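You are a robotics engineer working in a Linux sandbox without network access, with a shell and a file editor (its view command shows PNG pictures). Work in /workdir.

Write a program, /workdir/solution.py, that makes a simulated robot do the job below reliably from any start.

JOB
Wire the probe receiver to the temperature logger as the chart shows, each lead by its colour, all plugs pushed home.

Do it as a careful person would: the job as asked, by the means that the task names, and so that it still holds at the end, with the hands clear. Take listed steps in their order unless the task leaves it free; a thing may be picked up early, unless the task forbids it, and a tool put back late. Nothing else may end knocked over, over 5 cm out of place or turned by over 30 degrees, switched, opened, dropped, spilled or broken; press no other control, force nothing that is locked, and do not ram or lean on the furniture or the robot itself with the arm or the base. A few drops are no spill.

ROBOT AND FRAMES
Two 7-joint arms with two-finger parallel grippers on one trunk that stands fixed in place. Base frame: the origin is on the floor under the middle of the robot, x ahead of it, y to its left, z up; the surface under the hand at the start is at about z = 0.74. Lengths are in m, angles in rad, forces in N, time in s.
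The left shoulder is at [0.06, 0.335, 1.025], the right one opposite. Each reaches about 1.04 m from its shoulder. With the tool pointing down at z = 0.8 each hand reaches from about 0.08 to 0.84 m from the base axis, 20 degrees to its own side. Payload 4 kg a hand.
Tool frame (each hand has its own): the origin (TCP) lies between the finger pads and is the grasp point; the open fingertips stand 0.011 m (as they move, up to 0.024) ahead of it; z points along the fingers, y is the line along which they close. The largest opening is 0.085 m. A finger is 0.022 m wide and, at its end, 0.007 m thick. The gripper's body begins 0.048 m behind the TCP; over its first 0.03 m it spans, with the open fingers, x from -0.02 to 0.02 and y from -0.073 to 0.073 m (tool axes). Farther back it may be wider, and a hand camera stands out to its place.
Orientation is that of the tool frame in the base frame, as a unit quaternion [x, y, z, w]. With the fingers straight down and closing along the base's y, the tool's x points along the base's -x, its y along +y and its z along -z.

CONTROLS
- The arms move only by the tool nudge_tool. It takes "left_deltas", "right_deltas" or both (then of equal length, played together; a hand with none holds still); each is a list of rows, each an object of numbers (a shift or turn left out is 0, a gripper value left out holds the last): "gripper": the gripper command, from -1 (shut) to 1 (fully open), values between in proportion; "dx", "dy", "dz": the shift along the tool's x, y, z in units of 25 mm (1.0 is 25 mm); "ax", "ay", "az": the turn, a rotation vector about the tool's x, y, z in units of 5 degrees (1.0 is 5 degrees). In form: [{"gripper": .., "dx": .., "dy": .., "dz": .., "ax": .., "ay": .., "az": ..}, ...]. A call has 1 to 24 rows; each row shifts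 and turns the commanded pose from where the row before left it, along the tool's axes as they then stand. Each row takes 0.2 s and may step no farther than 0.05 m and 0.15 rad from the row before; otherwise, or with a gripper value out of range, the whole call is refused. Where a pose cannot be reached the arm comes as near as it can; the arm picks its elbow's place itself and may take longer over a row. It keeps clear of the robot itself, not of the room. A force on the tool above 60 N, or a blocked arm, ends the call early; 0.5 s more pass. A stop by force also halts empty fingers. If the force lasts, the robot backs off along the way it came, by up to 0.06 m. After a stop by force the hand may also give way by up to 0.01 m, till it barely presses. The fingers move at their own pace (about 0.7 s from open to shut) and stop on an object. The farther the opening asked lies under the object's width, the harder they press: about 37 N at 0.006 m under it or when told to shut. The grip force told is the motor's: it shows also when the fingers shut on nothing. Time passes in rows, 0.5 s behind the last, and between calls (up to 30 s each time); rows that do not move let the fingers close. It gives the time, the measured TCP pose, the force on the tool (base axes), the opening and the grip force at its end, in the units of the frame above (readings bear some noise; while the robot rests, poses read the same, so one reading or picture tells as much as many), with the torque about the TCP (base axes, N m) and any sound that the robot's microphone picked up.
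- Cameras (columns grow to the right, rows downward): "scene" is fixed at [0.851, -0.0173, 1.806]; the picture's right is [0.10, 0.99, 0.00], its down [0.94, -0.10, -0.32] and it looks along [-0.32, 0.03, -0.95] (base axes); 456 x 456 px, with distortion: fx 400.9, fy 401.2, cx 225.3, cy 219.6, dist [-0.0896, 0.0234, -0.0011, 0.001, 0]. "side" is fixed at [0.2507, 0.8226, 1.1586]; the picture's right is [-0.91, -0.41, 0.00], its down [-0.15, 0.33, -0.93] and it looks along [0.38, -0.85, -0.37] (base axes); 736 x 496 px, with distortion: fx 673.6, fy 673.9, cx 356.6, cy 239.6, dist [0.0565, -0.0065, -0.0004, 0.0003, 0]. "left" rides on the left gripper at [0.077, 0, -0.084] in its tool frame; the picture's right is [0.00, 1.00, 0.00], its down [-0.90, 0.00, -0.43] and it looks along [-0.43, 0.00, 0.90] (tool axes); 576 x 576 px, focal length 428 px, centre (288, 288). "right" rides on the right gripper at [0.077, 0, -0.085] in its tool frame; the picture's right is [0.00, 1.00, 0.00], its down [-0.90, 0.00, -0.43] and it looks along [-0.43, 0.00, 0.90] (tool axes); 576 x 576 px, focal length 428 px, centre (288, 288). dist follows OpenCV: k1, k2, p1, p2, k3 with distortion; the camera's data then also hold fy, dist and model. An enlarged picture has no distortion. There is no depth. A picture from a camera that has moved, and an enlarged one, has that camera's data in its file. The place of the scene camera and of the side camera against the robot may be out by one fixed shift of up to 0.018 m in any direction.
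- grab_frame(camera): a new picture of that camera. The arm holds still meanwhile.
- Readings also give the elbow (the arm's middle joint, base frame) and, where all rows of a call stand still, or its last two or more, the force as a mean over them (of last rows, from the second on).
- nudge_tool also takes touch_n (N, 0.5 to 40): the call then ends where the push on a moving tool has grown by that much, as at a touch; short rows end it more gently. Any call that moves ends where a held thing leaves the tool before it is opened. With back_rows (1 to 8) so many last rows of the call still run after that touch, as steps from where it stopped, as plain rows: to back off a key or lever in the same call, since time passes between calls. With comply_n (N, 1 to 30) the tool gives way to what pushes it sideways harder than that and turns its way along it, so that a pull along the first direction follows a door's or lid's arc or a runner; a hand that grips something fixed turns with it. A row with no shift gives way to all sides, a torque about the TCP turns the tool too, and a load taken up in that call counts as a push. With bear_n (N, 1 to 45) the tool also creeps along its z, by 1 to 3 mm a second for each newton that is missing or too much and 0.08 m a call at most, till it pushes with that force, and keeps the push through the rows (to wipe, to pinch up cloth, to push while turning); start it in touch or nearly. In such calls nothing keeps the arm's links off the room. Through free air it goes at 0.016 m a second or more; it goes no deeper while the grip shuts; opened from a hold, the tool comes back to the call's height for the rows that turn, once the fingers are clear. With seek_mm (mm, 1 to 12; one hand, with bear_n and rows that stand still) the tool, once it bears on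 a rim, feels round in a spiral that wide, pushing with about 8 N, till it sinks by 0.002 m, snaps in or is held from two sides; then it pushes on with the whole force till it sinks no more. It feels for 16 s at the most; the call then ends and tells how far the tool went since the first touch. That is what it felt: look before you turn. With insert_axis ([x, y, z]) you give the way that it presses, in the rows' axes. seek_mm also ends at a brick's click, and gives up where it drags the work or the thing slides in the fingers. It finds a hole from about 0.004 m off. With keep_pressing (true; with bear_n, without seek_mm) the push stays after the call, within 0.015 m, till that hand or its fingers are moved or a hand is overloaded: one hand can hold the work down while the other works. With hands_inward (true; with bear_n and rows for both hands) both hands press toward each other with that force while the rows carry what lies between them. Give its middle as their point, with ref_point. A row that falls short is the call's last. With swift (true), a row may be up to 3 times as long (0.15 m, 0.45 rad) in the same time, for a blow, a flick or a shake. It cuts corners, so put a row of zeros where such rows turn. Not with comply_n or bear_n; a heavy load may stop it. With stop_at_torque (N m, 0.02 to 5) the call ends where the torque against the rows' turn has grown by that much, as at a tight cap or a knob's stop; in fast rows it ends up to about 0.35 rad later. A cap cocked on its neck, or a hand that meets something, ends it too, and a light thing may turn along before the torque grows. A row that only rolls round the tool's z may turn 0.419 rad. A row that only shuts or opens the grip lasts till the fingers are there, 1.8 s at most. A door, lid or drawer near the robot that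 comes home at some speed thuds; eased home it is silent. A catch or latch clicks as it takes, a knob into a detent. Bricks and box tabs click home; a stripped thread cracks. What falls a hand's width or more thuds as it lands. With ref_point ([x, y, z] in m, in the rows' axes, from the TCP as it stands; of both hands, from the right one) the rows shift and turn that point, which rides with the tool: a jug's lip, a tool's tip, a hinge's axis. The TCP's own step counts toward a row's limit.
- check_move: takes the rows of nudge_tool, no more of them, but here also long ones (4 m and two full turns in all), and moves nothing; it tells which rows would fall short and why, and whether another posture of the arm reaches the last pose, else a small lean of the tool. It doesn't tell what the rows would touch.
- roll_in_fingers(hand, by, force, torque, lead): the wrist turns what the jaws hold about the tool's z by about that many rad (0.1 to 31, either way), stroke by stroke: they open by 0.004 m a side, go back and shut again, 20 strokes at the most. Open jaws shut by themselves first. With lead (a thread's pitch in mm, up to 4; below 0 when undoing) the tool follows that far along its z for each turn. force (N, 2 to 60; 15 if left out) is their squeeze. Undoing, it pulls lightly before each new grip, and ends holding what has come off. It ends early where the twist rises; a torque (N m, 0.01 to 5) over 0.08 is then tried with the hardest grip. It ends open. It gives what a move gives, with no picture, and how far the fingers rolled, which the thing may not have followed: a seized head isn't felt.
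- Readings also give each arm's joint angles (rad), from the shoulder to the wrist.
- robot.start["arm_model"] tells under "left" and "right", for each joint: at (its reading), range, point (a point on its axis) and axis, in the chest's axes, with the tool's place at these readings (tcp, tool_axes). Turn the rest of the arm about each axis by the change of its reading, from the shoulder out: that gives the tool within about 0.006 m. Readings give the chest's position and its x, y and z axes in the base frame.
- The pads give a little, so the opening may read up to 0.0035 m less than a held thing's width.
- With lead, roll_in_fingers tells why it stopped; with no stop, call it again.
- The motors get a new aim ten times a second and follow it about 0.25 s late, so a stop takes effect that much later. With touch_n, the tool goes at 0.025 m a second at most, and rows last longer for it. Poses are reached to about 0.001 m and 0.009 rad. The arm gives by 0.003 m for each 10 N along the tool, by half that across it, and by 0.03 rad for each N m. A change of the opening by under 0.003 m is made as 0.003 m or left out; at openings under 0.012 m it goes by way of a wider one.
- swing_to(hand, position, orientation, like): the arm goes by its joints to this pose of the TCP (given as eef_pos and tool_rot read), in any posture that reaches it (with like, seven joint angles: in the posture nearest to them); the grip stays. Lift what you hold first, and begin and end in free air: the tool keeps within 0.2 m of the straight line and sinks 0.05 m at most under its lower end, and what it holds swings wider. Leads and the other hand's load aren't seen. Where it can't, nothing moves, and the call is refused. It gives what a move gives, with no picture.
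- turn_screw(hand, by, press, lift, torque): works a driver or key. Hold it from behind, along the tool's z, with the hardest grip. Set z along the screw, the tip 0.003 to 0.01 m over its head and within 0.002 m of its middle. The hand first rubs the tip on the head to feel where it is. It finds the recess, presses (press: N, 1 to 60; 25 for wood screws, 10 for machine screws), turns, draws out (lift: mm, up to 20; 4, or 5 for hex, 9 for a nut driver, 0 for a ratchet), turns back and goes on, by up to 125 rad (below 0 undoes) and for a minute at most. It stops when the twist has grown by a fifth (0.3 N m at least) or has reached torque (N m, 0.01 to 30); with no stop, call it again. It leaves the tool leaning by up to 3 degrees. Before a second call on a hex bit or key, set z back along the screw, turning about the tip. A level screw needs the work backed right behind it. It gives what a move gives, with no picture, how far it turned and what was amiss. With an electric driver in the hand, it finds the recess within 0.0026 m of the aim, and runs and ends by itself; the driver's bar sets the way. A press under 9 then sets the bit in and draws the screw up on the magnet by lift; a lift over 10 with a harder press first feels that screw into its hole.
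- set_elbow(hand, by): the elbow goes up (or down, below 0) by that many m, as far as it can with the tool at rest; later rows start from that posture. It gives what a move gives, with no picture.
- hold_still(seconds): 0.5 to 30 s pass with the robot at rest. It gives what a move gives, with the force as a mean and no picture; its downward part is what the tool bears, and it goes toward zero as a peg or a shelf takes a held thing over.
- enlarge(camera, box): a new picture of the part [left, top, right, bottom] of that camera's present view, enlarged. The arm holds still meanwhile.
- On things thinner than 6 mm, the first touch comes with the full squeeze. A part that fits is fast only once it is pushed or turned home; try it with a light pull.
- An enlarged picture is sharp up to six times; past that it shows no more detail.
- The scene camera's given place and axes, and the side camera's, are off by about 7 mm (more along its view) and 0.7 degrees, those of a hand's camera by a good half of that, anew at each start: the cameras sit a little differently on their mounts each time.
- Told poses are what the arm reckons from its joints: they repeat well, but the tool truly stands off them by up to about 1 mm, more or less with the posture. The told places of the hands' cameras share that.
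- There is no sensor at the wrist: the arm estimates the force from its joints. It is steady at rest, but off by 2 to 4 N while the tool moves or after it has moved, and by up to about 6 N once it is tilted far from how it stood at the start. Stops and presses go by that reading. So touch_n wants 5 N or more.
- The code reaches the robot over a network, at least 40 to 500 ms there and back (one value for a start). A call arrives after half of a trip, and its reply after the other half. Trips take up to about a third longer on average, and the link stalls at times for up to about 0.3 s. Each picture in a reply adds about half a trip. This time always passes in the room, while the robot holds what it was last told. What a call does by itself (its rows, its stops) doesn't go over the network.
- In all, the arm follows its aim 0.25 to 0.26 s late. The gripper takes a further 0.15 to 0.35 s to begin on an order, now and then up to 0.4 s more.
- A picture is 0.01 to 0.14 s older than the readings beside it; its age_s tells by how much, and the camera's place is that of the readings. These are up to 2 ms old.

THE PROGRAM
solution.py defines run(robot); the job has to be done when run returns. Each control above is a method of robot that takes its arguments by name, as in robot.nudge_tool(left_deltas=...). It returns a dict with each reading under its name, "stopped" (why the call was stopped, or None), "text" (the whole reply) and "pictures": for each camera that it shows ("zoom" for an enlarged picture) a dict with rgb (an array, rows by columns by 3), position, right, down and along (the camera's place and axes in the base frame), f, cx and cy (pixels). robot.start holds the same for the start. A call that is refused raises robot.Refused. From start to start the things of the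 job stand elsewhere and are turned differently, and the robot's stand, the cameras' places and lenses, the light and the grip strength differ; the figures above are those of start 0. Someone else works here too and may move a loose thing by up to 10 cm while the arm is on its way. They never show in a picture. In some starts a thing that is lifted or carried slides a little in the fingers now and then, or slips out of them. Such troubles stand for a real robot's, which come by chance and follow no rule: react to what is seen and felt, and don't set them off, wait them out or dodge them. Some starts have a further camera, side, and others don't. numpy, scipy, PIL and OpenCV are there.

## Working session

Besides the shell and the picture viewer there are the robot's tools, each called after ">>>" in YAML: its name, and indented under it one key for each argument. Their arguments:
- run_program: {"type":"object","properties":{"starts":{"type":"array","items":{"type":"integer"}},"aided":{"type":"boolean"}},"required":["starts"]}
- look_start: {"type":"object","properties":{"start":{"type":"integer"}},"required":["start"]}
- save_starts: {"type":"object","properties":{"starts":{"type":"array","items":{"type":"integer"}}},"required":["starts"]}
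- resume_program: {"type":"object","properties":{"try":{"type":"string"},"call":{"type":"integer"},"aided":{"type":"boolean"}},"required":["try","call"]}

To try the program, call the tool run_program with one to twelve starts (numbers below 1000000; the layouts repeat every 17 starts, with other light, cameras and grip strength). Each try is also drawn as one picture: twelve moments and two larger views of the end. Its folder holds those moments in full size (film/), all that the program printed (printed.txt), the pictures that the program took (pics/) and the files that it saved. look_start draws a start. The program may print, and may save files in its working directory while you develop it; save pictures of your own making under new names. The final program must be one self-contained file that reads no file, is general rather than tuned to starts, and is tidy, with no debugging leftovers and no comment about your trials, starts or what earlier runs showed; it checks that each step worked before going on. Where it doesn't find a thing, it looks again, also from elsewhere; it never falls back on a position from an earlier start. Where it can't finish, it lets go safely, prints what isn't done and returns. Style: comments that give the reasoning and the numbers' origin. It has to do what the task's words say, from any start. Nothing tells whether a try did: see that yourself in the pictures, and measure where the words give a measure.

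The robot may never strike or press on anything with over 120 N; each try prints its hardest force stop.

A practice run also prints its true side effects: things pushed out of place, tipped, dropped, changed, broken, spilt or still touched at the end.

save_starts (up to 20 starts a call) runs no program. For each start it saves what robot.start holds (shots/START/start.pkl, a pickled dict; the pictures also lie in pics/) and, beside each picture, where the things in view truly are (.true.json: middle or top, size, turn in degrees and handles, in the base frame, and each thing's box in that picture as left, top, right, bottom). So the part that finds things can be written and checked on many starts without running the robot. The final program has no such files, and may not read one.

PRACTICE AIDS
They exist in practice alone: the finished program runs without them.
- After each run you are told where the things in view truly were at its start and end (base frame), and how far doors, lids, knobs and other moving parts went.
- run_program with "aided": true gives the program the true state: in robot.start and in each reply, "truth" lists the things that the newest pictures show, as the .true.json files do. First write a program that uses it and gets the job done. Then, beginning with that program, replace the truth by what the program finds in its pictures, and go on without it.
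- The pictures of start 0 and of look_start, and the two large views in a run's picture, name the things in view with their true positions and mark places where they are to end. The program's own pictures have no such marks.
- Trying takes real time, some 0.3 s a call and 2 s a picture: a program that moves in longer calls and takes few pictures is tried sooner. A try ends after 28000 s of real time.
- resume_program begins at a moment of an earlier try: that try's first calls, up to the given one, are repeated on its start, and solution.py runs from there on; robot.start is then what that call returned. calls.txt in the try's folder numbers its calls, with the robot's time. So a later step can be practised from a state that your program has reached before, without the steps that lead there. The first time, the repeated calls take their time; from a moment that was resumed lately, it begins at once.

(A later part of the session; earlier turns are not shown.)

```bash
cd /workdir && sed -n 420,700p src/n_job.py
```

```text
        paths = {hand: [shifted(self.arms.pose(hand), up * UP) for up in (0.02, 0.14 - self.pin(hand)[2])]
                 for hand in HANDS}
        self.go(paths, slack=0.02, step=(0.006, 0.025))

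    def press(self, hand, force, aside=(0, 0, 0), rows=5, **options):
        """Shifts `aside`, then bears straight down with that force, which stays on; notes if the plug snaps in."""
        pose = self.arms.pose(hand)
        self.arms.nudge({hand: [row_between(pose, shifted(pose, aside))] + [{}] * (rows - 1)}, bear_n=force,
                        insert_axis=[float(v) for v in pose[1].T @ -UP], **options)
        if "snap" in self.arms.reading["text"]:
            self.snapped.add(hand)

    def enter(self, hand):
        """Sets the pin into its hole as far as a light push takes it; after a miss it feels for the hole."""
        for options in ({}, {"seek_mm": 5}, {"seek_mm": 5}):
            self.go({hand: [self.socket_pose(hand, 0.008), self.socket_pose(hand, 0.002)]}, step=(0.008, 0.003))
            # 9 N is clear of the force reading's error and too little to turn the plug in the fingers.
            self.press(hand, 9, rows=8, **options)
            self.seat("ENTER", hand)  # DEV
            # On the ring the pin seems to sink by 2 mm at most, as the pads give.
            if self.pin(hand)[2] < -0.003:
                self.offsets[hand].append(np.clip(self.pin(hand), -0.003, 0.003) * [1, 1, 0])
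                return
            self.press(hand, 1)
            self.go({hand: [shifted(self.arms.pose(hand), 0.015 * UP)]}, step=0.005)
            self.measure_held(hand)
            if not fit_for_socket(self.held[hand]):
                break
        raise Trouble("a pin did not find its hole")

    def set_in(self):
        """Sets both pins into their holes before either is pushed home: that cannot be undone on a loose box."""
        self.snapped.clear()
        self.carry_to_front()
        self.fault("front")  # DEV
        if self.fault("rows"):  # DEV
            box = ("logger", "receiver")[len(self.done) % 2]  # DEV
            self.bench.rows[box] = Row(*self.bench.rows[box].centre + [-0.02, 0.055, 0], self.bench.rows[box].yaw + 8)  # DEV
        if not self.skim_in(wary=True):
            self.rise()
            self.look_at_boxes()
            self.skim_in(wary=False)
        for hand in HANDS:
            self.measure_held(hand)
        if not all(map(fit_for_socket, self.held.values())):
            raise Trouble("a plug has slid in the fingers")
        for hand in HANDS:
            self.enter(hand)

    def push_home(self, hand):
        """Raises the push in steps up to the 45 N that a plug may take, until it is home or slides in the fingers."""
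        arms, given = self.arms, np.zeros(3)
        for force in (13, 18, 23, 28, 33, 39, 45):
            # The snap comes 3 mm short of the bottom, so one more step follows it.
            last = hand in self.snapped
            # A leaning hand is thrust sideways by its own push; giving way keeps the box from sliding.
            aside = 0.0005 * arms.force(hand) * [1, 1, 0]
            given += aside
            self.press(hand, force, aside)
            self.seat("PUSH %d" % force, hand)  # DEV
            # The pin is 0.014 m long; what seems to go beyond that is sliding.
            if last or self.pin(hand)[2] < -0.017:
                break
        # The arm has given by 0.15 mm a newton at least. A light push stays, so that the plug is never pulled.
        arms.move({hand: [shifted(arms.pose(hand), 0.00015 * (force - 4) * UP - given)]})
        self.press(hand, 4)
        self.seat("RELAX", hand)  # DEV

    def seat(self, what, hand):  # DEV
        r = self.arms.reading  # DEV
        log(what, hand, r["clock"], "tip", (self.pin(hand) * 1000).round(1), "F", r[hand + "_wrist_force"], "grip", r[hand + "_grip_force"], "SNAP" if "snap" in r["text"] else "", r["stopped"] or "")  # DEV

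    def release(self, hands):
        """Lets go of standing plugs; opened by 0.026 m, the fingers still pass between the neighbouring ones."""
        self.held = {}
        self.arms.grip(hands, 0.026)
        self.go({hand: [backed(self.arms.pose(hand), 0.04)] for hand in hands}, slack=0.02, step=0.012)

    def confirm_home(self, hand):
        """Looks at a released plug; while it stands proud, it is gripped afresh and pushed again."""
        arms, socket = self.arms, self.socket(hand)
        # The gap is seen to about 1 mm; a plug that has been pushed twice gets the benefit of the doubt.
        for allowed in (0.0013, 0.002, HOME_GAP, HOME_GAP):
            plug, gap = fit_seated(arms.look(hand, socket + BODY[2] * UP), socket, self.colour)
            log("SEATED", hand, "gap %.1f score %.2f" % (gap * 1000, plug.score), ((plug.centre - socket) * 1000).round(1), hand in self.snapped)  # DEV
            if plug.score < SEEN or gap < allowed:
                return
            self.go({hand: [hold_pose(plug, heading(yaw_of(arms.pose(hand)[1])))]}, step=0.008)
            arms.grip([hand], 0)
            self.held[hand] = plug.into(arms.pose(hand))
            self.snapped.discard(hand)
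            self.push_home(hand)
            self.release([hand])

    def seat_plugs(self):
        self.bench.wired.append(self.colour)
        for hand in HANDS:
            self.push_home(hand)
        self.release(HANDS)
        for hand in HANDS:
            self.attempt(self.confirm_home, hand)
        # The hands leave as they came. The new loop leans on the left one, which therefore first steps aside.
        paths, aside = {}, {"left": 0.03 * self.bench.rows["receiver"].ahead, "right": 0}
        for hand in HANDS:
            clear = shifted(backed(self.arms.pose(hand), 0.015), aside[hand] + 0.01 * UP)
            out = heading(yaw_of(clear[1]))
            paths[hand] = [clear, shifted(clear, 0.06 * out + 0.02 * UP), shifted(clear, 0.07 * out + 0.1 * UP)]
        self.go(paths, slack=0.03, step=(0.012, 0.015, 0.02))
        # Each hand is back on its own side before it turns, or the wrists would meet.
        self.go({"left": [(np.array([0.6, 0.25, 1.02]), tool_axes(70, 10))],
                 "right": [(np.array([0.48, -0.22, 1.02]), tool_axes(120, 10))]}, slack=0.05)
        self.robot.grab_frame(camera="scene")  # DEV

    # ---- when something goes wrong

    def attempt(self, step, *arguments):
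        """Tells whether a step worked."""
        try:
            step(*arguments)
            return True
        except (Trouble, self.robot.Refused) as trouble:  # DEV
            log("TROUBLE", self.arms.reading["clock"], step.__name__, trouble)  # DEV
            self.troubles = getattr(self, "troubles", 0) + 1  # DEV
            if self.troubles > 30:  # DEV
                raise SystemExit("too many troubles")  # DEV
            return False  # DEV
        except (Trouble, self.robot.Refused):
            return False

    def withdraw(self, hand):
        """Opens an empty hand and takes it to its own side: round a hanging lead if there is one, else upward."""
        arms = self.arms
        arms.grip([hand], 0.035)
        pose, (side, gate) = backed(arms.pose(hand), 0.04), self.way_in(hand)
        under_other = arms.pose(OTHER[hand])[0][2] > pose[0][2] + 0.1
        if self.held and under_other and np.linalg.norm((pose[0] - self.station)[:2]) < 0.15:
            path = [pose, shifted(pose, 0.04 * heading(yaw_of(pose[1]))), gate, side]
        else:
            up = shifted(pose, max(LOOPS_Z + 0.04 - pose[0][2], 0) * UP)
            path = [pose, shifted(up, [0, 0.05 * SIDE[hand], 0]), (np.r_[side[0][:2], up[0][2]], side[1])]
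        self.go({hand: path}, slack=np.inf, step=0.025)

    def regroup(self, at_boxes=False):
        """Notes what is still held, takes empty hands out of the way and a held lead clear of the boxes."""
        arms = self.arms
        for hand in HANDS:  # DEV
            arms.look(hand)  # DEV
        self.robot.grab_frame(camera="scene")  # DEV
        if self.held:
            arms.grip(self.held, 0)
            self.held = {hand: plug for hand, plug in self.held.items() if arms.width(hand) > EMPTY}
        for hand in HANDS:
            if hand not in self.held and arms.miss(hand, rest_pose(hand)) > 0.02:
                self.withdraw(hand)
        if at_boxes and len(self.held) == 2:
            self.rise()
            self.carry_to_front()
        elif at_boxes and self.held:
            # Straight up by the lead's length, which draws its loose end out from between the loops.
            (hand,) = self.held
            position, axes = arms.pose(hand)
            self.go({hand: [within_reach(hand, (np.r_[position[:2], LOOPS_Z + 0.3], axes))]}, slack=0.1, step=0.015)
            self.robot.grab_frame(camera="scene")  # DEV

    def let_go(self):
        """Leaves the lead on the table and the hands empty."""
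        if len(self.held) == 2:
            self.attempt(self.put_down, "left")
        if len(self.held) == 1:
            self.attempt(self.lay_down, *self.held)
        self.held = {}
        self.attempt(self.regroup)

    # ---- the whole

    def next_step(self, stuck):
        """(step, argument...) for the lead as it is now held; when `stuck`, a step back for a fresh hold."""
        if not self.held:
            return (self.pick,)
        if len(self.held) == 1:
            (holder,) = self.held
            return (self.lay_down, holder) if stuck else (self.take_hanging, OTHER[holder])
        poor = [hand for hand in self.held if stuck or not fit_for_socket(self.held[hand])]
        return (self.put_down, poor[0]) if poor else (self.set_in,)

    def wire(self, colour):
        """Three steps do it when all goes well; 24 leave room for several fresh beginnings."""
        self.colour, self.tried = colour, []
        failures = 0
        for _ in range(24):
            self.save()  # DEV
            step = self.next_step(stuck=failures >= 2)
            log("STEP", self.arms.reading["clock"], step[0].__name__, step[1:])  # DEV
            at_boxes = step == (self.set_in,)
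            if self.attempt(*step):
                failures = 0
                if at_boxes:
                    if not self.attempt(self.seat_plugs):
                        self.held = {}
                        self.attempt(self.regroup)
                    return
            else:
                failures += 1
                if not self.attempt(self.regroup, at_boxes):
                    self.attempt(self.regroup, at_boxes)
                if failures > 3:
                    self.let_go()
                    failures = 0
        self.let_go()

    def inspect(self, missing):
        """Strikes each (colour, box) that is seen home off the list; a plug that loops hide shows in another view."""
        self.overview()
        middle = self.bench.middle
        self.turn_back(middle)
        for y, yaw in ((-0.06, 180), (0.06, 180), (0, 150), (0, 200)):
            self.go({"right": [within_reach("right", eye_pose(middle + [0, y, 0], yaw, 20, 0.32))]}, slack=0.1)
            view = self.arms.look("right")
            for colour, box in list(missing):
                plug, gap = fit_seated(view, self.bench.socket(colour, box), colour)
                log("FINAL", colour, box, "gap %.1f score %.2f" % (1000 * gap, plug.score))  # DEV
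                if plug.score > CLEARLY_SEEN and gap < HOME_GAP:
                    missing.remove((colour, box))
            if not missing:
                break
        self.turn_back(middle)

    def run(self):
        shifts = np.array([[0, 0, 0], [-1, 1, 0], [1, -1, 0], [-1, -1, 0], [1.5, 1.5, 0]]) * 0.04
        if self.restore(): shifts = []  # DEV
        for shift in shifts:
            if self.attempt(self.survey, shift):
                break
            self.attempt(self.park, HANDS)
        if self.bench is None:
            print("Not done: no lead is wired, as the sockets or the chart could not be made out.")
            return
        # From right to left along the receiver, so that the left hand always leans over empty sockets.
        wiring = self.bench.wiring
        for colour in sorted(wiring, key=lambda colour: -wiring[colour]["receiver"]):
            if colour in self.done:  # DEV
                continue  # DEV
            log("=====", colour, self.arms.reading["clock"])  # DEV
            self.wire(colour)
            self.done.append(colour)  # DEV
        missing = [(colour, box) for colour in wiring for box in BOX.values()]
        self.save()  # DEV
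        self.attempt(self.inspect, missing)
        self.attempt(self.park, HANDS)
        for colour, box in missing:
            print(f"Not done: the {colour} plug is not seen home in the {box}.")
        if not missing:
            print("All leads are wired as the chart shows.")

    def save(self):  # DEV
        import pickle  # DEV
        b = self.bench  # DEV
        state = dict(rows={k: (*r.centre, r.yaw) for k, r in b.rows.items()}, wiring=b.wiring, prints=b.prints, station=self.station, done=self.done,  # DEV
                     held={h: (p.centre, p.axes, p.score) for h, p in self.held.items()}, cameras={h: (c.gain, c.mount) for h, c in self.arms.cameras.items()})  # DEV
        pickle.dump(state, open("state_%.1f.pkl" % self.arms.reading["clock"], "wb"))  # DEV
        log("STATE", "%.1f" % self.arms.reading["clock"], list(self.held))  # DEV

    def restore(self):  # DEV
        import pickle  # DEV
        if self.robot.start["clock"] == 0:  # DEV
            return False  # DEV
        state = pickle.loads(RESUME)  # DEV
        self.bench = Bench({b: Row(*v) for b, v in state["rows"].items()}, state["prints"], state["wiring"])  # DEV
        self.station, self.done, self.bench.wired = state["station"], state["done"], list(state["done"])  # DEV
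        self.held = {h: Plug(*v) for h, v in state["held"].items()}  # DEV
        for h, (gain, mount) in state["cameras"].items():  # DEV
            self.arms.cameras[h].gain, self.arms.cameras[h].mount = gain, mount  # DEV
        return True  # DEV


def run(robot):
    if robot.start["clock"] > 0:  # DEV
        robot.start["pictures"] = {h: {"rgb": np.ones((576, 576, 3))} for h in HANDS}  # DEV
    Job(robot).run()
```

```bash
cd /workdir && cat src/d_plugs.py
```

```text
# ---------------------------------------------------------------- colours

# Hue of each lead and the tolerance round it, in degrees; the warm ones lie close together.
HUES = {"red": (2, 10), "orange": (20, 9), "yellow": (44, 10),
        "green": (130, 25), "blue": (221, 18), "purple": (271, 20)}


def likeness(rgb, colour):
    """0 to 1 for each pixel: how much it looks like that lead's plastic."""
    rgb = np.asarray(rgb, np.float32)
    hue, saturation, value = cv2.cvtColor(rgb.reshape(-1, 1, 3), cv2.COLOR_RGB2HSV).reshape(-1, 3).T
    vivid = np.clip((saturation * value / (value + 12) - 0.18) / 0.17, 0, 1)
    if colour == "white":
        like = (1 - vivid) * np.clip((value - 35) / 25, 0, 1)
    elif colour is None:
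        like = vivid
    else:
        like = vivid * np.clip(3 - 2.5 * abs(wrap(hue - HUES[colour][0])) / HUES[colour][1], 0, 1)
    return like.reshape(rgb.shape[:-1])


# ---------------------------------------------------------------- plugs

# A plug along its axis, from the body's middle: half sizes of the body, and (place, radius) of the ends
# of the black boot and of the pin.
BODY = np.array([0.007, 0.007, 0.014])
ROUNDING = 0.003
BOOT = np.array([[-0.014, 0.0045], [-0.022, 0.003]])
PIN = np.array([[0.014, 0.00175], [0.028, 0.00175]])


class Plug:
    """The middle of a plug's body and its axes; the third axis points along the pin."""

    def __init__(self, centre, axes, score=0.0):
        self.centre, self.axes, self.score = np.asarray(centre, float), axes, score

    @classmethod
    def along(cls, centre, axis, face):
        axis = unit(axis)
        face = unit(face - axis * (face @ axis))
        return cls(centre, np.column_stack([face, np.cross(axis, face), axis]))

    @property
    def axis(self):
        return self.axes[:, 2]

    @property
    def tip(self):
        return self.centre + PIN[1, 0] * self.axis

    def into(self, pose):
        return Plug(pose[1].T @ (self.centre - pose[0]), pose[1].T @ self.axes, self.score)

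    def out_of(self, pose):
        return Plug(pose[0] + pose[1] @ self.centre, pose[1] @ self.axes, self.score)


def plug_skeleton():
    """Points on the lines that the plug's outline keeps a radius from: place, line, side, radius, part."""
    e, inner, rows = np.eye(3), BODY - ROUNDING, []
    for k in range(3):
        for i in (-1, 1):
            for j in (-1, 1):
                side = i * e[k - 1] + j * e[k - 2]
                part, count = ("side", 7) if k == 2 else ("end", 4)
                rows += [((side + t * e[k]) * inner, e[k], side, ROUNDING, part) for t in np.linspace(-0.9, 0.9, count)]
    for part, ends, shares in (("boot", BOOT, (0.25, 0.45, 0.65, 0.85)), ("pin", PIN, (0.15, 0.35, 0.55, 0.75))):
        for t in shares:
            place, radius = ends[0] + t * (ends[1] - ends[0])
            rows += [(place * e[2], sign * e[2], 0 * e[2], radius, part) for sign in (-1, 1)]
    return [np.array(column) for column in zip(*rows)]


SKELETON = plug_skeleton()


def outline(eye):
    """The visible outline for a camera at `eye` in the plug's frame: points, outward normals and parts."""
    place, line, side, radius, part = SKELETON
    normal = np.cross(line, place - eye)
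    normal /= np.linalg.norm(normal, axis=1, keepdims=True)
    normal *= np.where((normal * side).sum(1) < 0, -1, 1)[:, None]
    keep = (normal * side).min(1) > -1e-9
    point, normal, part = (place + radius[:, None] * normal)[keep], normal[keep], part[keep]
    # The body's round corners, the pin's tip, and the boot's foot where it shows against the body.
    toward, across = unit([eye[0], eye[1], 0]), unit([-eye[1], eye[0], 0])
    lengthwise = np.cross(unit(eye), across)
    angles = np.radians([30, 60, 120, 150, 210, 240, 300, 330])[:, None]
    fan = np.cos(angles) * across + np.sin(angles) * lengthwise
    extras = [(np.sign(n) * (BODY - ROUNDING) + ROUNDING * n, n, "end") for n in fan]
    extras += [((PIN[1, 0] - 0.0002) * UP + 0.0005 * lengthwise, lengthwise, "tip")]
    if eye[2] < -BODY[2]:
        extras += [(BOOT[0, 0] * UP + BOOT[0, 1] * unit(toward + s * across), lengthwise, "boot") for s in (-0.4, 0, 0.4)]
    point, normal, part = (np.concatenate([old, new]) for old, new in zip((point, normal, part), zip(*extras)))
    # The body hides what lies behind it, and the pin or boot that points at the camera hides some of its edge.
    spans = np.sort([(s * (BODY - 1e-4) - point) / (eye - point + 1e-12) for s in (-1, 1)], 0)
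    hidden = (spans[0].max(1) < spans[1].min(1)) & (spans[1].min(1) > 0)
    girth = np.where(point[:, 2] > 0, PIN[0, 1], BOOT[0, 1]) + 0.0003
    covered = (abs(point @ across) < girth) & (point[:, 2] * np.sign(eye[2]) > 0) & (abs(eye[2]) > BODY[2])
    # An end's edge that is seen nearly along its length tells nothing.
    keep = np.where(np.isin(part, ("side", "end")), ~covered, ~hidden) & ((part != "end") | (abs(normal[:, 2]) > 0.25))
    return point[keep], normal[keep], part[keep]


def edge_profiles(view, plug, colour, reach):
    """How strong an edge of the right kind lies at each offset across each point of the outline."""
    point, normal, part = outline(plug.axes.T @ (view.position - plug.centre))
    point, normal = point @ plug.axes.T, normal @ plug.axes.T
    pixel = np.linalg.norm(plug.centre - view.position) / view.K[0, 0]
    step = max(pixel / 2, reach / 14)
    # The colours on the two sides are taken 0.7 mm off, clear of the sheen on the round edges.
    count, off = int(np.ceil(reach / step)), max(4, int(0.0007 / step))
    offsets = step * np.arange(-count - off, count + off + 1)
    along = np.cross(normal, unit(plug.centre - view.position))
    lines = plug.centre + point[:, None] + offsets[:, None] * normal[:, None]
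    along *= np.where(part == "side", 0.0009, 0.0003)[:, None]
    pixels = view.project(lines + np.array([-1, 0, 1])[:, None, None, None] * along[:, None])
    image, grain = view.smoothed(step / pixel)
    rgb = sample(image, pixels).mean(0)
    like = likeness(rgb, colour)

    def at(values, shift):
        return values[:, off + shift:off + shift + 2 * count + 1]

    inner, outer = at(rgb, -off).max(-1), at(rgb, off).max(-1)
    jump = np.square(at(rgb, 2) - at(rgb, -2)).sum(-1)
    edge = np.sqrt(np.maximum(jump - (1.3 * grain) ** 2, 0)) / (np.maximum(inner, outer) + 25)
    fits = at(like, -off) * (1 if colour == "white" else 1 - 0.9 * at(like, off))
    black = np.clip(2.6 - 3 * inner / (outer + 1), 0, 1)
    edge *= np.select([np.isin(part, ("side", "end"))[:, None], part[:, None] == "boot"], [fits, black], 1.0)
    inside = ((pixels[1, :, count + off] > 2) & (pixels[1, :, count + off] < view.size - 3)).all(1)
    return point, normal, part, offsets[off:-off], edge * inside[:, None], pixel


FAINT = 0.08  # a relative step in colour that is just clear of the pictures' grain
# Shares of the outline that lie on edges: a plug is there if half of it does, and beyond doubt at two thirds.
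SEEN, CLEARLY_SEEN = 0.5, 0.65
HOME_GAP = 0.0025  # a plug with less than this under its body is past its snap
COARSE, FINE = (3, 2.2, 1.6, 1.2, 0.9, 0.7, 0.5, 0.4), (1.6, 1.2, 0.9, 0.7, 0.5, 0.4, 0.3, 0.25, 0.2)
FREE = dict(side=1, end=1, boot=1, pin=0.4, tip=2)
GRIPPED = dict(FREE, side=0, tip=4)
SEATED = dict(FREE, pin=0, tip=0)


def fit_plug(views, guess, colour, shifts, turns, reaches=COARSE, parts=FREE):
    """Pulls the plug's outline onto the edges in the views, in ever narrower bands (mm).

    Each row of `shifts` and `turns` is a direction divided by how far the guess may be off along or about it.
    Each view may see the plug 0.4 mm aside, as an arm stands a little off its readings. The score is the
    share of the outline that ends on an edge.
    """
    centre, axes, slack = guess.centre, guess.axes, np.zeros((len(views), 3))
    prior = block_diag(shifts.T @ shifts, turns.T @ turns, np.eye(slack.size) / (0.0004 if views[1:] else 1e-6) ** 2)
    for reach in np.array(reaches) / 1000:
        matrix = prior.copy()
        vector = prior @ np.r_[guess.centre - centre, rotvec(guess.axes @ axes.T), -slack.ravel()]
        for k, view in enumerate(views):
            point, normal, part, offsets, edge, pixel = edge_profiles(view, Plug(centre + slack[k], axes), colour, 2 * reach)
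            width = max(reach, pixel)
            pull = edge ** 3 * np.exp(-0.5 * (offsets / width) ** 2) + 1e-12
            offset = pull @ offsets / pull.sum(1)
            strength = pull.max(1) ** (1 / 3)
            weight = strength ** 2 / (strength ** 2 + FAINT ** 2) / (1 + (2 * offset / width) ** 2)
            weight *= np.array([parts[name] for name in part]) / max(0.4 * width, 0.5 * pixel) ** 2
            slope = np.column_stack([normal, np.cross(point, normal)] + [normal * (j == k) for j in range(len(views))])
            matrix += slope.T @ (weight[:, None] * slope)
            vector += slope.T @ (weight * offset)
        change = np.linalg.solve(matrix, vector)
        centre, axes, slack = centre + change[:3], turn(change[3:6]) @ axes, slack + change[6:].reshape(-1, 3)
    shares = []
    for view, aside in zip(views, slack):
        *_, part, _, edge, _ = edge_profiles(view, Plug(centre + aside, axes), colour, 0.0002)
        share = edge.max(1) ** 2 / (edge.max(1) ** 2 + FAINT ** 2)
        shares.append(np.average(share, weights=[parts[name] for name in part]))
    return Plug(centre, axes, float(np.mean(shares)))


def plug_spots(flat, seen, colour, step, angles, boot_at):
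    """Likely plugs in a picture to scale, the best first: (pixel, direction of the pin in the picture).

    A plug is a smooth patch of its colour between two long edges, with the black boot at one end. The edges
    matter most for the white one, which in the shade is as grey as the table.
    """
    like, value = likeness(flat, colour) * seen, flat.max(-1)
    near = np.ones((3, 3), np.uint8)
    dx, dy = (cv2.Sobel(flat, -1, *order) / (4 * (cv2.dilate(value, near) + 25))[..., None] for order in ((1, 0), (0, 1)))
    half = int(0.026 / step)
    rows, columns = step * np.mgrid[-half:half + 1, -half:half + 1]

    def mean(image, mask):
        return cv2.filter2D(image.astype(np.float32), -1, (mask / mask.sum()).astype(np.float32))

    scores, directions = [], np.column_stack([np.cos(np.radians(angles)), np.sin(np.radians(angles))])
    for c, s in directions:
        along, across = c * columns + s * rows, c * rows - s * columns
        body, boot = abs(along) < 0.6 * boot_at, (abs(along + boot_at) < 0.003) & (abs(across) < 0.0025)
        edge = np.square(np.float32(c) * dy - np.float32(s) * dx).sum(-1)
        edge = edge / (edge + max(FAINT ** 2, 9 * np.median(edge[seen])))
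        sides = [mean(cv2.dilate(edge, near), body & (abs(across - offset) < 0.001)) for offset in (-0.0078, 0.0078)]
        core = body & (abs(across) < 0.0045)
        dark = np.clip(1.6 - 2 * mean(value, boot) / (mean(value, core) + 1), 0, 1)
        flanks = mean(like, body & (abs(abs(across) - 0.0125) < 0.002)) * (colour != "white")
        scores.append(mean(like * (1 - 0.5 * edge), core) * (0.5 * sum(sides) + np.minimum(*sides) + 1.5 * dark - flanks) / 3.5)
    best = np.argmax(scores, 0)
    return [(peak, directions[best[peak[1], peak[0]]])
            for peak in peaks(np.max(scores, 0).astype(np.float32), 0.25, 2 * int(0.008 / step) + 1)[:10]]


def fit_lying(view, guess, colour):
    """A plug that lies on a face, or that its cord props up: at 20 degrees the pin touches the table."""
    level, fits = unit(guess.axis * [1, 1, 0]), []
    shifts = np.diag(1 / np.array([0.005, 0.005, 0.001]))
    for tilt in np.radians([0, 10, 20]):
        z = TABLE_Z + BODY[0] * np.cos(tilt) + BODY[2] * np.sin(tilt)
        start = Plug.along(view.at_height(view.project(guess.centre), z), level * np.cos(tilt) - UP * np.sin(tilt), UP)
        turns = np.array([UP / 0.2, start.axis / 0.08, np.cross(UP, level) / 0.05])
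        fits.append(fit_plug([view], start, colour, shifts, turns))
    return max(fits, key=lambda plug: plug.score + 0.1 * plug.axis[2])


def lying_plugs(view, colour, low, high):
    """The plugs of that colour that lie in a rectangle of the table."""
    plan = Plan(low, high, TABLE_Z + 0.010, 0.0015)
    plugs = []
    for pixel, (c, s) in plug_spots(*plan.draw(view, view.smoothed(0.7)[0]), colour, plan.step, np.arange(0, 360, 15), 0.019):
        guess = Plug.along(plan.place(pixel) - 0.003 * UP, c * plan.across + s * plan.down, UP)
        plugs.append(fit_lying(view, guess, colour))
    return sorted(plugs, key=lambda plug: -plug.score)


def find_hanging(view, colour, expected):
    """The likeliest plug that hangs pin down within 0.06 m of the expected place, by this one view, or None."""
    ray = unit(expected - view.position)
    across, step = unit(np.cross(ray, UP)), 0.001
    down = np.cross(ray, across)
    corner = expected - 0.085 * (across + down)
    image, _ = view.smoothed(0.6 * step * view.K[0, 0] / np.linalg.norm(expected - view.position))
    flat, seen = view.flatten(corner, step * across, step * down, (171, 171), image)
    seen[:25] = seen[-25:] = seen[:, :25] = seen[:, -25:] = False
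    # A dark box behind the plug passes for its boot and draws the spot aside, so upright starts beside it are tried too.
    starts = []
    for pixel, (c, s) in plug_spots(flat, seen, colour, step, np.arange(50, 131, 10), 0.0165)[:3]:
        spot = corner + step * (pixel[0] * across + pixel[1] * down)
        starts += [(spot, c * abs(down[2]) * across - s * UP)] + [(spot + aside * across, -UP) for aside in (-0.004, 0, 0.004)]
    plugs = [Plug.along(view.position + scale * (spot - view.position), axis, heading(azimuth(ray) + roll))
             for spot, axis in starts for scale in (0.9, 1.0, 1.1) for roll in (0, 45)]
    plugs = [fit_plug([view], plug, colour, np.eye(3) / 0.015, np.eye(3) / 0.25) for plug in plugs]
    plugs = [plug for plug in plugs if np.linalg.norm(plug.centre - expected) < 0.06]
    return max(plugs, key=lambda plug: plug.score, default=None)


def fit_hanging(views, guess, colour):
    """The best fit to all the views, from starts spread along the first view's ray and round the plug's axis."""
    ray = unit(guess.centre - views[0].position)
    starts = [Plug.along(guess.centre + depth * ray, unit(guess.axis - UP), heading(roll))
              for depth in (-0.016, -0.008, 0, 0.008, 0.016) for roll in (0, 30, 60)]
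    fits = [fit_plug(views, start, colour, np.eye(3) / 0.02, np.eye(3) / 0.3, (4, 3, 2.2, 1.6, 1.2, 0.9)) for start in starts]
    best = max(fits, key=lambda plug: plug.score)
    starts = [Plug(best.centre, best.axes @ turn(np.radians(roll) * UP)) for roll in (0, 22, 45, 68)]
    fits = [fit_plug(views, start, colour, np.eye(3) / 0.02, np.eye(3) / 0.3, FINE) for start in starts]
    return max(fits, key=lambda plug: plug.score)


def fit_held(view, pose, guess, colour):
    """A plug between the pads, in the tool's frame: it can only have slid or turned in the pads' plane."""
    shifts = (pose[1] / [0.006, 0.0007, 0.006]).T
    turns = (pose[1] / [0.03, 0.2, 0.03]).T
    fits = []
    for slide in (-0.005, 0, 0.005):
        for tilt in (-0.2, 0, 0.2):
            start = Plug(guess.centre + slide * guess.axis, turn([0, tilt, 0]) @ guess.axes).out_of(pose)
            fits.append(fit_plug([view], start, colour, shifts, turns, (3, 2.2) + FINE, GRIPPED).into(pose))
    # Print behind the plug can mimic its edges, so a fit that has turned far has to be clearly the better one.
    return max(fits, key=lambda plug: plug.score - 0.25 * np.linalg.norm(plug.axis - guess.axis))


def fit_seated(view, socket, colour):
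    """A plug that stands in that socket, and the gap under its body; only that and its turn about the pin are open."""
    shifts = np.diag(1 / np.array([0.0007, 0.0007, 0.005]))
    turns = np.diag(1 / np.array([0.02, 0.02, 0.4]))
    starts = [Plug.along(socket + (BODY[2] + gap) * UP, -UP, heading(roll)) for gap in (0, 0.005) for roll in (0, 30, 60)]
    fits = [fit_plug([view], start, colour, shifts, turns, (2.2,) + FINE, SEATED) for start in starts]
    plug = max(fits, key=lambda plug: plug.score)
    return plug, plug.centre[2] - BODY[2] - socket[2]
```

```bash
cd /workdir && cat src/b_sockets.py src/e_chart.py; cat sm.sh fs.sh at.py ed.py build.sh
```

```text
# ---------------------------------------------------------------- sockets

# The corners of each box's top, as (ahead, left) from the middle of its row of sockets.
OUTLINE = {"receiver": np.array([[-0.043, -0.143], [0.050, 0.143]]),
           "logger": np.array([[-0.071, -0.143], [0.022, 0.143]])}
PRINT_STEP = 0.0015  # fine enough for the labels' strokes
Ring = namedtuple("Ring", "box view pixel place")


def fit_ring(image, centre, radius, sign):
    """Fits a circle to the rim of a socket's ring; None if too little of it is there."""
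    angles = np.linspace(0, 2 * np.pi, 48, endpoint=False)
    spokes = np.column_stack([np.cos(angles), np.sin(angles)])
    radii = radius * np.linspace(0.72, 1.28, 29)
    for _ in range(2):
        profile = sample(image, centre + spokes[:, None] * radii[:, None])
        step = sign * (profile[:, :-2] - profile[:, 2:])
        weight = np.maximum(step - 0.5 * step.max(1, keepdims=True), 0) + 1e-9
        rim = centre + spokes * ((weight @ radii[1:-1]) / weight.sum(1))[:, None]
        clear = step.max(1) > 0.3 * np.median(step.max(1))
        good = clear
        for limit in (0.15, 0.08, 0.05):
            if good.sum() < 30:
                return None
            a = np.column_stack([2 * rim, np.ones(len(rim))])
            x, y, c = np.linalg.lstsq(a[good], (rim[good] ** 2).sum(1), rcond=None)[0]
            centre, found = np.array([x, y]), np.sqrt(c + x * x + y * y)
            good = clear & (abs(np.linalg.norm(rim - centre, axis=1) - found) < limit * radius)
    return (centre, found) if good.sum() >= 32 and abs(found / radius - 1) < 0.14 else None


def find_rings(view, low, high, z):
    """Free sockets in a rectangle: a grey ring, lighter than the logger and darker than the receiver."""
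    plan = Plan(low, high, z, 0.0007)
    flat, seen = plan.draw(view)
    image = cv2.GaussianBlur(grey(flat), (0, 0), 0.7)
    radius = RING_RADIUS / plan.step
    half = int(1.25 * radius)
    r = np.hypot(*np.mgrid[-half:half + 1, -half:half + 1]) / radius
    inside = cv2.erode(seen.astype(np.uint8), np.ones((2 * half + 1,) * 2, np.uint8))[half:-half, half:-half]
    rings = []
    for box, sign, around in (("logger", 1, 0.3), ("receiver", -1, 1.9)):
        template = np.where(r < 0.22, 0.3, np.where(r < 1, 1.0, around)).astype(np.float32)
        score = cv2.matchTemplate(image, cv2.GaussianBlur(template, (0, 0), 1.0), cv2.TM_CCOEFF_NORMED)
        for peak in peaks(score * inside, 0.55, int(2 * radius))[:20]:
            ring = fit_ring(image, peak + float(half), radius, sign)
            if ring is None:
                continue
            patch = cv2.getRectSubPix(image, (2 * half + 1,) * 2, tuple(ring[0]))
            face, rim = np.median(patch[(r > 0.45) & (r < 0.8)]), np.median(patch[(r > 1.1) & (r < 1.25)])
            if sign * (face - rim) > 0.15 * max(face, rim) and abs(patch[r < 0.25] / face - 1).max() > 0.07:
                place = plan.place(ring[0])
                rings.append(Ring(box, view, view.project(place), place))
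    return rings


class Row:
    """A box's row of sockets, counted from the robot's left; `yaw` points across it, away from the robot."""

    def __init__(self, x, y, z, yaw):
        self.centre, self.yaw = np.array([x, y, z]), yaw
        self.ahead, self.left = heading(yaw), heading(yaw + 90)
        self.sockets = self.centre + PITCH * ((SOCKETS - 1) / 2 - np.arange(SOCKETS))[:, None] * self.left

    def nearest(self, place):
        gaps = np.linalg.norm(self.sockets[:, :2] - place[:2], axis=1)
        return int(gaps.argmin()), gaps.min()

    def local(self, place):
        """A place as (ahead, left, up) from the row's middle."""
        return np.array([self.ahead, self.left, UP]) @ (place - self.centre)

    def clearance(self, place, box):
        """How far a place lies outside the box's outline, seen from above."""
        low, high = OUTLINE[box]
        local = self.local(place)[:2]
        return np.linalg.norm(np.maximum(np.maximum(low - local, local - high), 0))


def whole_row(rings):
    """The row through the most rings, provided that both its end sockets are among them."""
    best, most = None, SOCKETS - 2
    for a in rings:
        for b in rings:
            span = a.place - b.place
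            if span[1] > 0 and abs(np.linalg.norm(span) - PITCH * (SOCKETS - 1)) < 0.4 * PITCH:
                row = Row(*(a.place + b.place) / 2, azimuth(span) - 90)
                count = len({k for k, gap in (row.nearest(ring.place) for ring in rings) if gap < 0.008})
                if count > most:
                    best, most = row, count
    return best


def adjust(rings, rows, cameras):
    """Fits the rows and the cameras' mounting errors to all sightings of the rings; gives the new rows."""
    rings = [(ring, *rows[ring.box].nearest(ring.place)) for ring in rings]
    rings = [(ring, k) for ring, k, gap in rings if gap < 0.4 * PITCH]
    views = {ring.view for ring, _ in rings}
    count = 6 * len(cameras)

    def apply(x):
        for camera, mount in zip(cameras, x[:count].reshape(-1, 6)):
            camera.mount = mount.copy()
        for view in views:
            view.correct()
        return {box: Row(*values) for box, values in zip(rows, x[count:].reshape(-1, 4))}

    def misses(x):
        fitted = apply(x)
        pixels = [ring.view.project(fitted[ring.box].sockets[k]) - ring.pixel for ring, k in rings]
        # A ring is placed to half a pixel; a mount is off by about 4 mm and 0.4 degrees.
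        return np.r_[np.ravel(pixels) / 0.5, x[:count] / np.tile([0.004] * 3 + [0.007] * 3, len(cameras))]

    first = np.concatenate([camera.mount for camera in cameras] + [[*r.centre, r.yaw] for r in rows.values()])
    return apply(least_squares(misses, first, loss="soft_l1", x_scale="jac").x)


def sightings_agree(rings, rows):
    """Whether no view saw a whole row elsewhere; the arm's own error makes for up to 2 mm, and twice that passes."""
    for box, row in rows.items():
        for view in {ring.view for ring in rings}:
            gaps = [row.nearest(view.at_height(ring.pixel, row.centre[2]))[1]
                    for ring in rings if ring.box == box and ring.view is view]
            if len(gaps) > 4 and np.percentile(gaps, 30) > 0.004:
                return False
    return True


def top_print(view, row, box, margin=0.0):
    """The print on a box's top and a margin round it, freed of the lighting; 0 where the view does not reach."""
    low, high = OUTLINE[box] + [[-margin], [margin]]
    corner = row.centre + high[0] * row.ahead + high[1] * row.left
    size = tuple(int(round(length / PRINT_STEP)) for length in (high - low)[::-1])
    flat, seen = view.flatten(corner, -PRINT_STEP * row.left, -PRINT_STEP * row.ahead, size, view.smoothed(0.7)[0])
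    image = np.log(grey(flat) + 10)
    detail = np.clip(image - cv2.GaussianBlur(image, (0, 0), 3), -0.2, 0.2)
    return detail * cv2.erode(seen.astype(np.uint8), np.ones((9, 9), np.uint8))


def track_box(views, row, box, known_print):
    """Where a box now stands, by its print, which still tells when plugs fill the sockets: (row, match)."""
    # First over the 0.1 m by which someone may have moved it, then finely.
    for margin, turns in ((0.135, np.arange(-45, 46, 3)), (0.009, np.arange(-2, 2.1, 0.5))):
        fits = []
        for turned in (Row(*row.centre, row.yaw + change) for change in turns):
            image = sum(top_print(view, turned, box, margin) for view in views)
            _, match, _, pixel = cv2.minMaxLoc(cv2.matchTemplate(image + 1e-3, known_print, cv2.TM_CCORR_NORMED))
            left, ahead = margin - PRINT_STEP * np.array(pixel)
            fits.append((Row(*turned.centre + ahead * turned.ahead + left * turned.left, turned.yaw), match))
        row, match = max(fits, key=lambda fit: fit[1])
    return row, match


# ---------------------------------------------------------------- the chart

def glyph(cell):
    """The dark mark in the middle of a cell, stretched to a standard size and normalised; None if there is none."""
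    paper, ink = np.percentile(cell, [80, 3])
    if ink > 0.75 * paper:
        return None
    darkness = np.clip((paper - cell) / (paper - ink), 0, 1).astype(np.float32)
    count, _, stats, centres = cv2.connectedComponentsWithStats((darkness > 0.5).astype(np.uint8))
    off_centre = np.linalg.norm(centres / cell.shape[::-1] - 0.5, axis=1)
    left, top, width, height, _ = stats[1 + np.argmax((stats[:, 4] * np.exp(-(off_centre / 0.25) ** 2))[1:])]
    mark = cv2.resize(darkness[top:top + height, left:left + width], (16, 20), interpolation=cv2.INTER_AREA)
    mark = cv2.GaussianBlur(mark, (0, 0), 0.8)
    return (mark - mark.mean()).ravel() / (np.linalg.norm(mark - mark.mean()) + 1e-6)


def socket_labels(view, row, box):
    """The mark beside each socket: dark letters behind the receiver's, light digits before the logger's."""
    step, marks = 0.0005, []
    for socket in row.sockets:
        corner = socket + (0.038 if box == "receiver" else -0.010) * row.ahead + 0.016 * row.left
        cell = grey(view.flatten(corner, -step * row.left, -step * row.ahead, (64, 56))[0])
        marks.append(glyph(cell if box == "receiver" else cell.max() + cell.min() - cell))
    return marks


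def chart_icons(image):
    """{colour: (left icon, right icon)}: the pairs of coloured plugs that stand in two columns on paper."""
    pairs = []
    for colour in HUES:
        blobs = cv2.morphologyEx((likeness(image, colour) > 0.5).astype(np.uint8), cv2.MORPH_OPEN, np.ones((11, 11)))
        _, _, stats, centres = cv2.connectedComponentsWithStats(blobs)
        centres = [c for c, s in zip(centres[1:], stats[1:]) if s[4] < 1200]
        pairs += [(colour, np.array([a, b])) for a in centres for b in centres
                  if 100 < b[0] - a[0] < 220 and abs(b[1] - a[1]) < 0.25 * (b[0] - a[0])]
    groups = [{colour: other for colour, other in pairs if abs(other - pair)[:, 0].max() < 25} for _, pair in pairs]
    return max(groups, key=len, default={})


def chart_lines(view, receiver):
    """[(colour, letter, digit)] for the chart's lines. The white line is any line without a coloured icon."""
    # Near enough to size the icons: the chart leans back by 30 degrees, 0.15 m behind the receiver's sockets.
    rise = np.array([np.sin(np.pi / 6), 0, np.cos(np.pi / 6)])
    corner = np.array([receiver.centre[0] + 0.15, receiver.centre[1] + 0.35, TABLE_Z]) + 0.4 * rise
    image = view.flatten(corner, np.array([0, -0.001, 0]), -0.001 * rise, (700, 460))[0]
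    icons = chart_icons(image)
    if len(icons) < len(HUES):
        return []
    heights = np.array([pair[:, 1].mean() for pair in icons.values()])
    gaps = np.diff(np.sort(heights))
    lines = np.r_[0, np.cumsum(np.rint(gaps / np.median(gaps)))][heights.argsort().argsort()].astype(int)
    # Redrawn with lines 60 px apart and the icons at 200 and 500, the letters stand at 128 and the digits at 578.
    grid = np.array([[(200, 120 + 60 * k), (500, 120 + 60 * k)] for k in lines], float)
    warp = cv2.findHomography(np.reshape(list(icons.values()), (-1, 2)), grid.reshape(-1, 2))[0]
    page = cv2.warpPerspective(grey(image), warp, (700, 240 + 60 * lines.max()))
    names = dict(zip(lines, icons))
    blank = [k for k in range(lines.max()) if k not in names] or [-1, lines.max() + 1]
    return [(names.get(k, "white"), *(glyph(page[88 + 60 * k:152 + 60 * k, x - 32:x + 32]) for x in (128, 578)))
            for k in [*names, *blank]]


def read_chart(lines, labels):
    """{colour: {box: socket}} by matching the chart's marks with the boxes' labels; None if it is not clear."""
    colours = sorted({line[0] for line in lines})
    if len(colours) != SOCKETS:
        return None
    wiring = {colour: {} for colour in colours}
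    for column, box in enumerate(("receiver", "logger"), 1):
        match = np.zeros((SOCKETS, SOCKETS))
        for line in lines:
            for marks in labels[box]:
                found = [0 if mark is None or line[column] is None else mark @ line[column] for mark in marks]
                k = colours.index(line[0])
                match[k] = np.maximum(match[k], found)
        # One hidden mark does no harm: it gets the socket that is left over.
        _, sockets = linear_sum_assignment(-match)
        clear = (match.argmax(1) == sockets) & (match.max(1) > 0.75)
        if clear.sum() < SOCKETS - 1:
            return None
        for colour, socket in zip(colours, sockets):
            wiring[colour][box] = int(socket)
    return wiring
#!/bin/sh
# short summary of runs
for d in "$@"; do echo "## $d $(tail -1 runs/$d/calls.txt) | $(tr '\n' ' ' < runs/$d/printed.txt | cut -c1-200)"
grep -E "^====|TROUBLE|EXIT|NOTE|False" runs/$d/trace.txt | grep -v "\['stops so far: [0-9]*'\]" | sed 's/, approached as far as the arm can//; s/ (1 is at the shoulder)//; s/; the commanded pose is now the measured one//' | cut -c1-${W:-150} | awk '/^=====/{printf "%s@%d ",$2,$3;n=1;next}{if(n)print "";n=0;print}END{if(n)print ""}' | head -${N:-14}
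echo "  snaps: $(grep SNAP runs/$d/trace.txt | awk '{printf "%s ", ($1=="PUSH")?$2:"E"}') grip $(grep -m1 SNAP runs/$d/trace.txt | sed 's/.*grip //;s/SNAP//') gaps: $(grep ^SEATED runs/$d/trace.txt | awk '{print $4}' | sort -n | sed -n '1p;$p' | tr '\n' ' ') minscore $(grep ^SEATED runs/$d/trace.txt | awk '{print $6}' | sort | head -1) enters $(grep -c ^ENTER runs/$d/trace.txt)"
done
for d in "$@"; do python - "$d" <<'P'
import sys,re,numpy as np
t=open(f'runs/{sys.argv[1]}/trace.txt').read()
out=[]
for h in('left','right'):
    q=np.array([m.split() for m in re.findall(r'^   t \S+ %s .* q \[([^\]]*)\]'%h,t,re.M)],float)
    out.append(' '.join('%.1f'%v for v in abs(q[:,[0,2,4,6]]).max(0))+' q2min %.2f'%q[:,1].min())
print(sys.argv[1],'|q1357|',' / '.join(out),'steps',''.join(s[0].upper() if s[:2]=='pi' else s[0] for s in re.findall(r'^STEP \S+ (\S+)',t,re.M)))
P
done
#!/bin/sh
# one line per lead: faults, steps and troubles
for d in "$@"; do echo "## $d $(tail -1 runs/$d/calls.txt | cut -d' ' -f2) | $(tr '\n' ' ' < runs/$d/printed.txt | cut -c1-160)"
python - "$d" <<'P'
import sys,re
S={'a plug left the fingers':'lost','a move was stopped':'stop','a pose is out of reach':'reach','injected slip':'inj','no plug of the lead is to be seen':'noplug','the plug is no longer there':'gone','the fingers missed the plug':'miss','the hanging plug is not to be seen':'unseen','the plug does not hang free':'notfree','a plug has slid in the fingers':'slid','a pin did not find its hole':'hole'}
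o=''
for l in open(f'runs/{sys.argv[1]}/trace.txt'):
    p=l.split()
    if not p: continue
    if p[0]=='=====': o+='\n %s@%d '%(p[1],float(p[2]))
    if p[0]=='STEP': o+={'pick':'P','take_hanging':'t','put_down':'p','lay_down':'l','set_in':'s'}[p[2]]
    if p[0]=='FAULT': o+='<%s@%d>'%(re.sub(r"[\[\]',]",'',' '.join(p[2:-1])),float(p[1]))
    if p[0]=='TROUBLE' and 'inject' not in l:
        m=' '.join(p[3:]); o+='(%s%s@%d)'%('' if p[2] in('pick','take_hanging','put_down','lay_down','set_in') else p[2]+':',S.get(m,m[:30]),float(p[1]))
    if p[0]=='NOTE' and 'thud' in l: o+='*'
print('\n'.join(x[:int(__import__('os').environ.get('W',230))] for x in o.split('\n') if x))
P
done
# usage: at.py RUN T0 T1 [n] [size] [filter] -> sheet of the pictures taken between those times
import sys,glob,os
from dev import *
run,t0,t1=sys.argv[1],float(sys.argv[2]),float(sys.argv[3])
calls=[l.split() for l in open(f'runs/{run}/calls.txt')]
times=[float(c[1]) for c in calls if c[3] in('grab_frame','enlarge')]
fs=[f for f in sorted(glob.glob(f'runs/{run}/pics/*.png'),key=lambda f:int(os.path.basename(f).split('_')[0])) if not os.path.basename(f).startswith('000')]
fs=fs[len(fs)-len(times):]
sel=[(f,t) for f,t in zip(fs,times) if t0<=t<=t1 and (len(sys.argv)<7 or any(k in f for k in sys.argv[6].split(',')))]
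print([(os.path.basename(f),t) for f,t in sel])
sheet([f for f,t in sel],n=int(sys.argv[4]) if len(sys.argv)>4 else 4,size=int(sys.argv[5]) if len(sys.argv)>5 else 450)
class F:
    def __init__(s,name): s.p='src/'+name; s.t=open(s.p).read()
    def sub(s,a,b,new):
        i=s.t.index(a);j=s.t.index(b,i);s.t=s.t[:i]+new+s.t[j:]
    def rep(s,a,b):
        assert a in s.t,a
        s.t=s.t.replace(a,b)
    def __enter__(s): return s
    def __exit__(s,e,*a):
        if e is None: open(s.p,'w').write(s.t)
#!/bin/sh
cd /workdir && cat src/*.py > solution.py && python -m py_compile solution.py
```

```bash
cd /workdir && ls runs | grep 026 && W=260 ./fs.sh $(ls runs | grep ^026)
```

```text
026_start1
026_start106
026_start12
026_start15
026_start2
026_start3
026_start5
026_start7
## 026_start1 2058.2 | too many troubles 
 green@46 Pts<front left@102>ts
 yellow@199 Ptpts<lane0 right@299>*t(reach@314)l(reach@320)l(reach@325)(reach@331)P*(gone@390)P(gone@446)P(gone@498)P(gone@552)P(gone@610)P(gone@669)P(gone@727)P(gone@783)P(gone@844)P(gone@904)P(gone@960)P(gone@1014)P(gone@1076)P(gone@1132)P(gone@1183)P(gone@1
 white@1254 Pt<lift@1274>*Pts
 blue@1391 Ptpts<lane1 left@1495>*t(reach@1516)lPt(notfree@1579)t(notfree@1602)lPts
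 purple@1748 P<moved@1764>(gone@1768)Pts
 orange@1933 Pts<front right@2004>s(slid@2023)pt(unseen@2058)
## 026_start106 1744.1 | too many troubles 
 green@47 Pt<holder@97>*t(notfree@129)lPts
 yellow@257 Pts<lane2 left@325>ts
 white@412 Pts<lane1 right@481>t(reach@497)l(reach@502)l(reach@507)(reach@512)*P(gone@538)P(gone@561)P(gone@619)P(gone@685)P(gone@729)P(gone@785)P(gone@841)P(gone@897)P(gone@958)P(gone@1014)P(gone@1073)P(gone@1128)P(gone@1191)P(gone@1250)P(gone@1307)P(gone@136
 blue@1505 Pts<front left@1565>*ts
 purple@1654 Pts<lane0 right@1718>t(reach@1733)l(reach@1738)l(reach@1744)
## 026_start12 1511.5 | too many troubles 
 green@49 Pts<lane2 left@113>ts
 yellow@212 Ptpts<lane1 right@307>t(reach@323)l(reach@328)l(reach@333)(reach@338)*Ptpt(unseen@436)t(unseen@455)lPt(unseen@518)t(unseen@538)lPt(unseen@603)t(unseen@622)lP(miss@663)P(miss@692)
 white@704 Pts<front left@764>ts
 blue@862 Pts<lane0 right@919>*t(reach@935)l(reach@940)l(reach@945)(reach@949)*P(gone@986)P(gone@1035)P(gone@1087)P(gone@1139)P(gone@1196)P(gone@1249)P(gone@1299)P(gone@1352)P(gone@1408)P(gone@1459)P(gone@1511)
## 026_start15 2187.8 | too many troubles 
 green@46 Pts<rows@99>
 yellow@155 Pt<holder@206>*ts
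 white@281 Pts<lane2 left@348>ts
 blue@446 Ptpts<lane1 right@553>t(reach@567)l(reach@572)l(reach@577)(reach@581)*Ptpt(notfree@714)t(notfree@735)lPtpt(notfree@835)t(notfree@856)lPt(notfree@914)t(notfree@934)l
 purple@962 Ptpts<front left@1054>*ts
 orange@1160 Pts<lane0 right@1231>s(slid@1248)ptpts
 red@1375 Pt<lift@1395>*P(gone@1462)P(gone@1514)P(gone@1573)P(gone@1633)P(gone@1683)P(gone@1742)P(gone@1801)P(gone@1865)P(gone@1916)P(gone@1964)P(gone@2021)P(gone@2081)P(gone@2141)P(noplug@2187)
## 026_start2 1477.5 | too many troubles 
 green@52 Pts<lane0 right@112>*t(reach@128)l(reach@135)l(reach@140)(reach@146)*P(gone@216)P(gone@274)P(gone@328)P(gone@383)P(gone@443)P(gone@501)P(noplug@554)P(noplug@594)P(noplug@634)P(gone@678)P(noplug@728)P(noplug@767)P(noplug@809)P(noplug@848)P(noplug@886)
 yellow@1010 Pt<lift@1030>*P(miss@1056)Pts
 white@1184 Pts<lane1 left@1259>*t(unseen@1293)lPtpt(notfree@1396)t(notfree@1419)lP(gone@1453)P(gone@1477)
## 026_start3 1731.5 | too many troubles 
 green@49 Pt<holder@99>*ts
 yellow@196 Pts<lane2 left@265>ts
 white@362 Pts<lane1 right@442>t(reach@458)l(reach@464)l(reach@469)(reach@475)*P(gone@520)P(gone@577)P(gone@633)P(gone@703)P(gone@768)P(reach@798)P(gone@860)P(gone@921)P(gone@984)P(gone@1019)P(gone@1077)P(reach@1135)P(gone@1189)P(gone@1246)P(gone@1304)P(gone@1
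 blue@1495 Pts<front left@1552>*ts
 purple@1637 Pts<lane0 right@1698>t(reach@1714)l(reach@1720)l(reach@1726)(reach@1731)
## 026_start5 1825.0 | too many troubles 
 green@45 Pt<holder@93>*ts
 yellow@179 Pts<lane2 left@253>ts
 white@386 Pts<lane1 right@452>t(reach@466)l(reach@471)l(reach@475)(reach@480)*P(gone@521)P(gone@568)P(gone@624)P(gone@676)P(gone@729)P(gone@778)P(gone@832)P(gone@890)P(gone@944)P(gone@998)P(gone@1056)P(gone@1108)P(gone@1166)P(gone@1216)P(gone@1266)P(gone@1319
 blue@1437 P(gone@1452)Ptpts<front left@1559>*ts
 purple@1710 Ptpts<lane0 right@1801>*t(reach@1816)l(reach@1820)l(reach@1825)
## 026_start7 1486.6 | too many troubles 
 green@49 P<moved@54>(gone@60)Pts
 yellow@181 Ptpts<front right@280>t(reach@296)l(reach@302)l(reach@307)(reach@312)*Pt(notfree@373)t(notfree@396)l(reach@415)l(reach@433)(reach@451)Pt(unseen@514)t(unseen@533)lPt(miss@607)tpts
 white@726 Pt<station@758>*Pts
 blue@877 Ptpts<lane2 right@988>t(reach@1006)l(reach@1012)l(reach@1017)(reach@1023)*P(noplug@1084)P(noplug@1121)P(noplug@1160)P(noplug@1201)P(noplug@1243)P(noplug@1283)P(noplug@1324)P(noplug@1364)P(noplug@1406)P(noplug@1445)P(noplug@1486)
```

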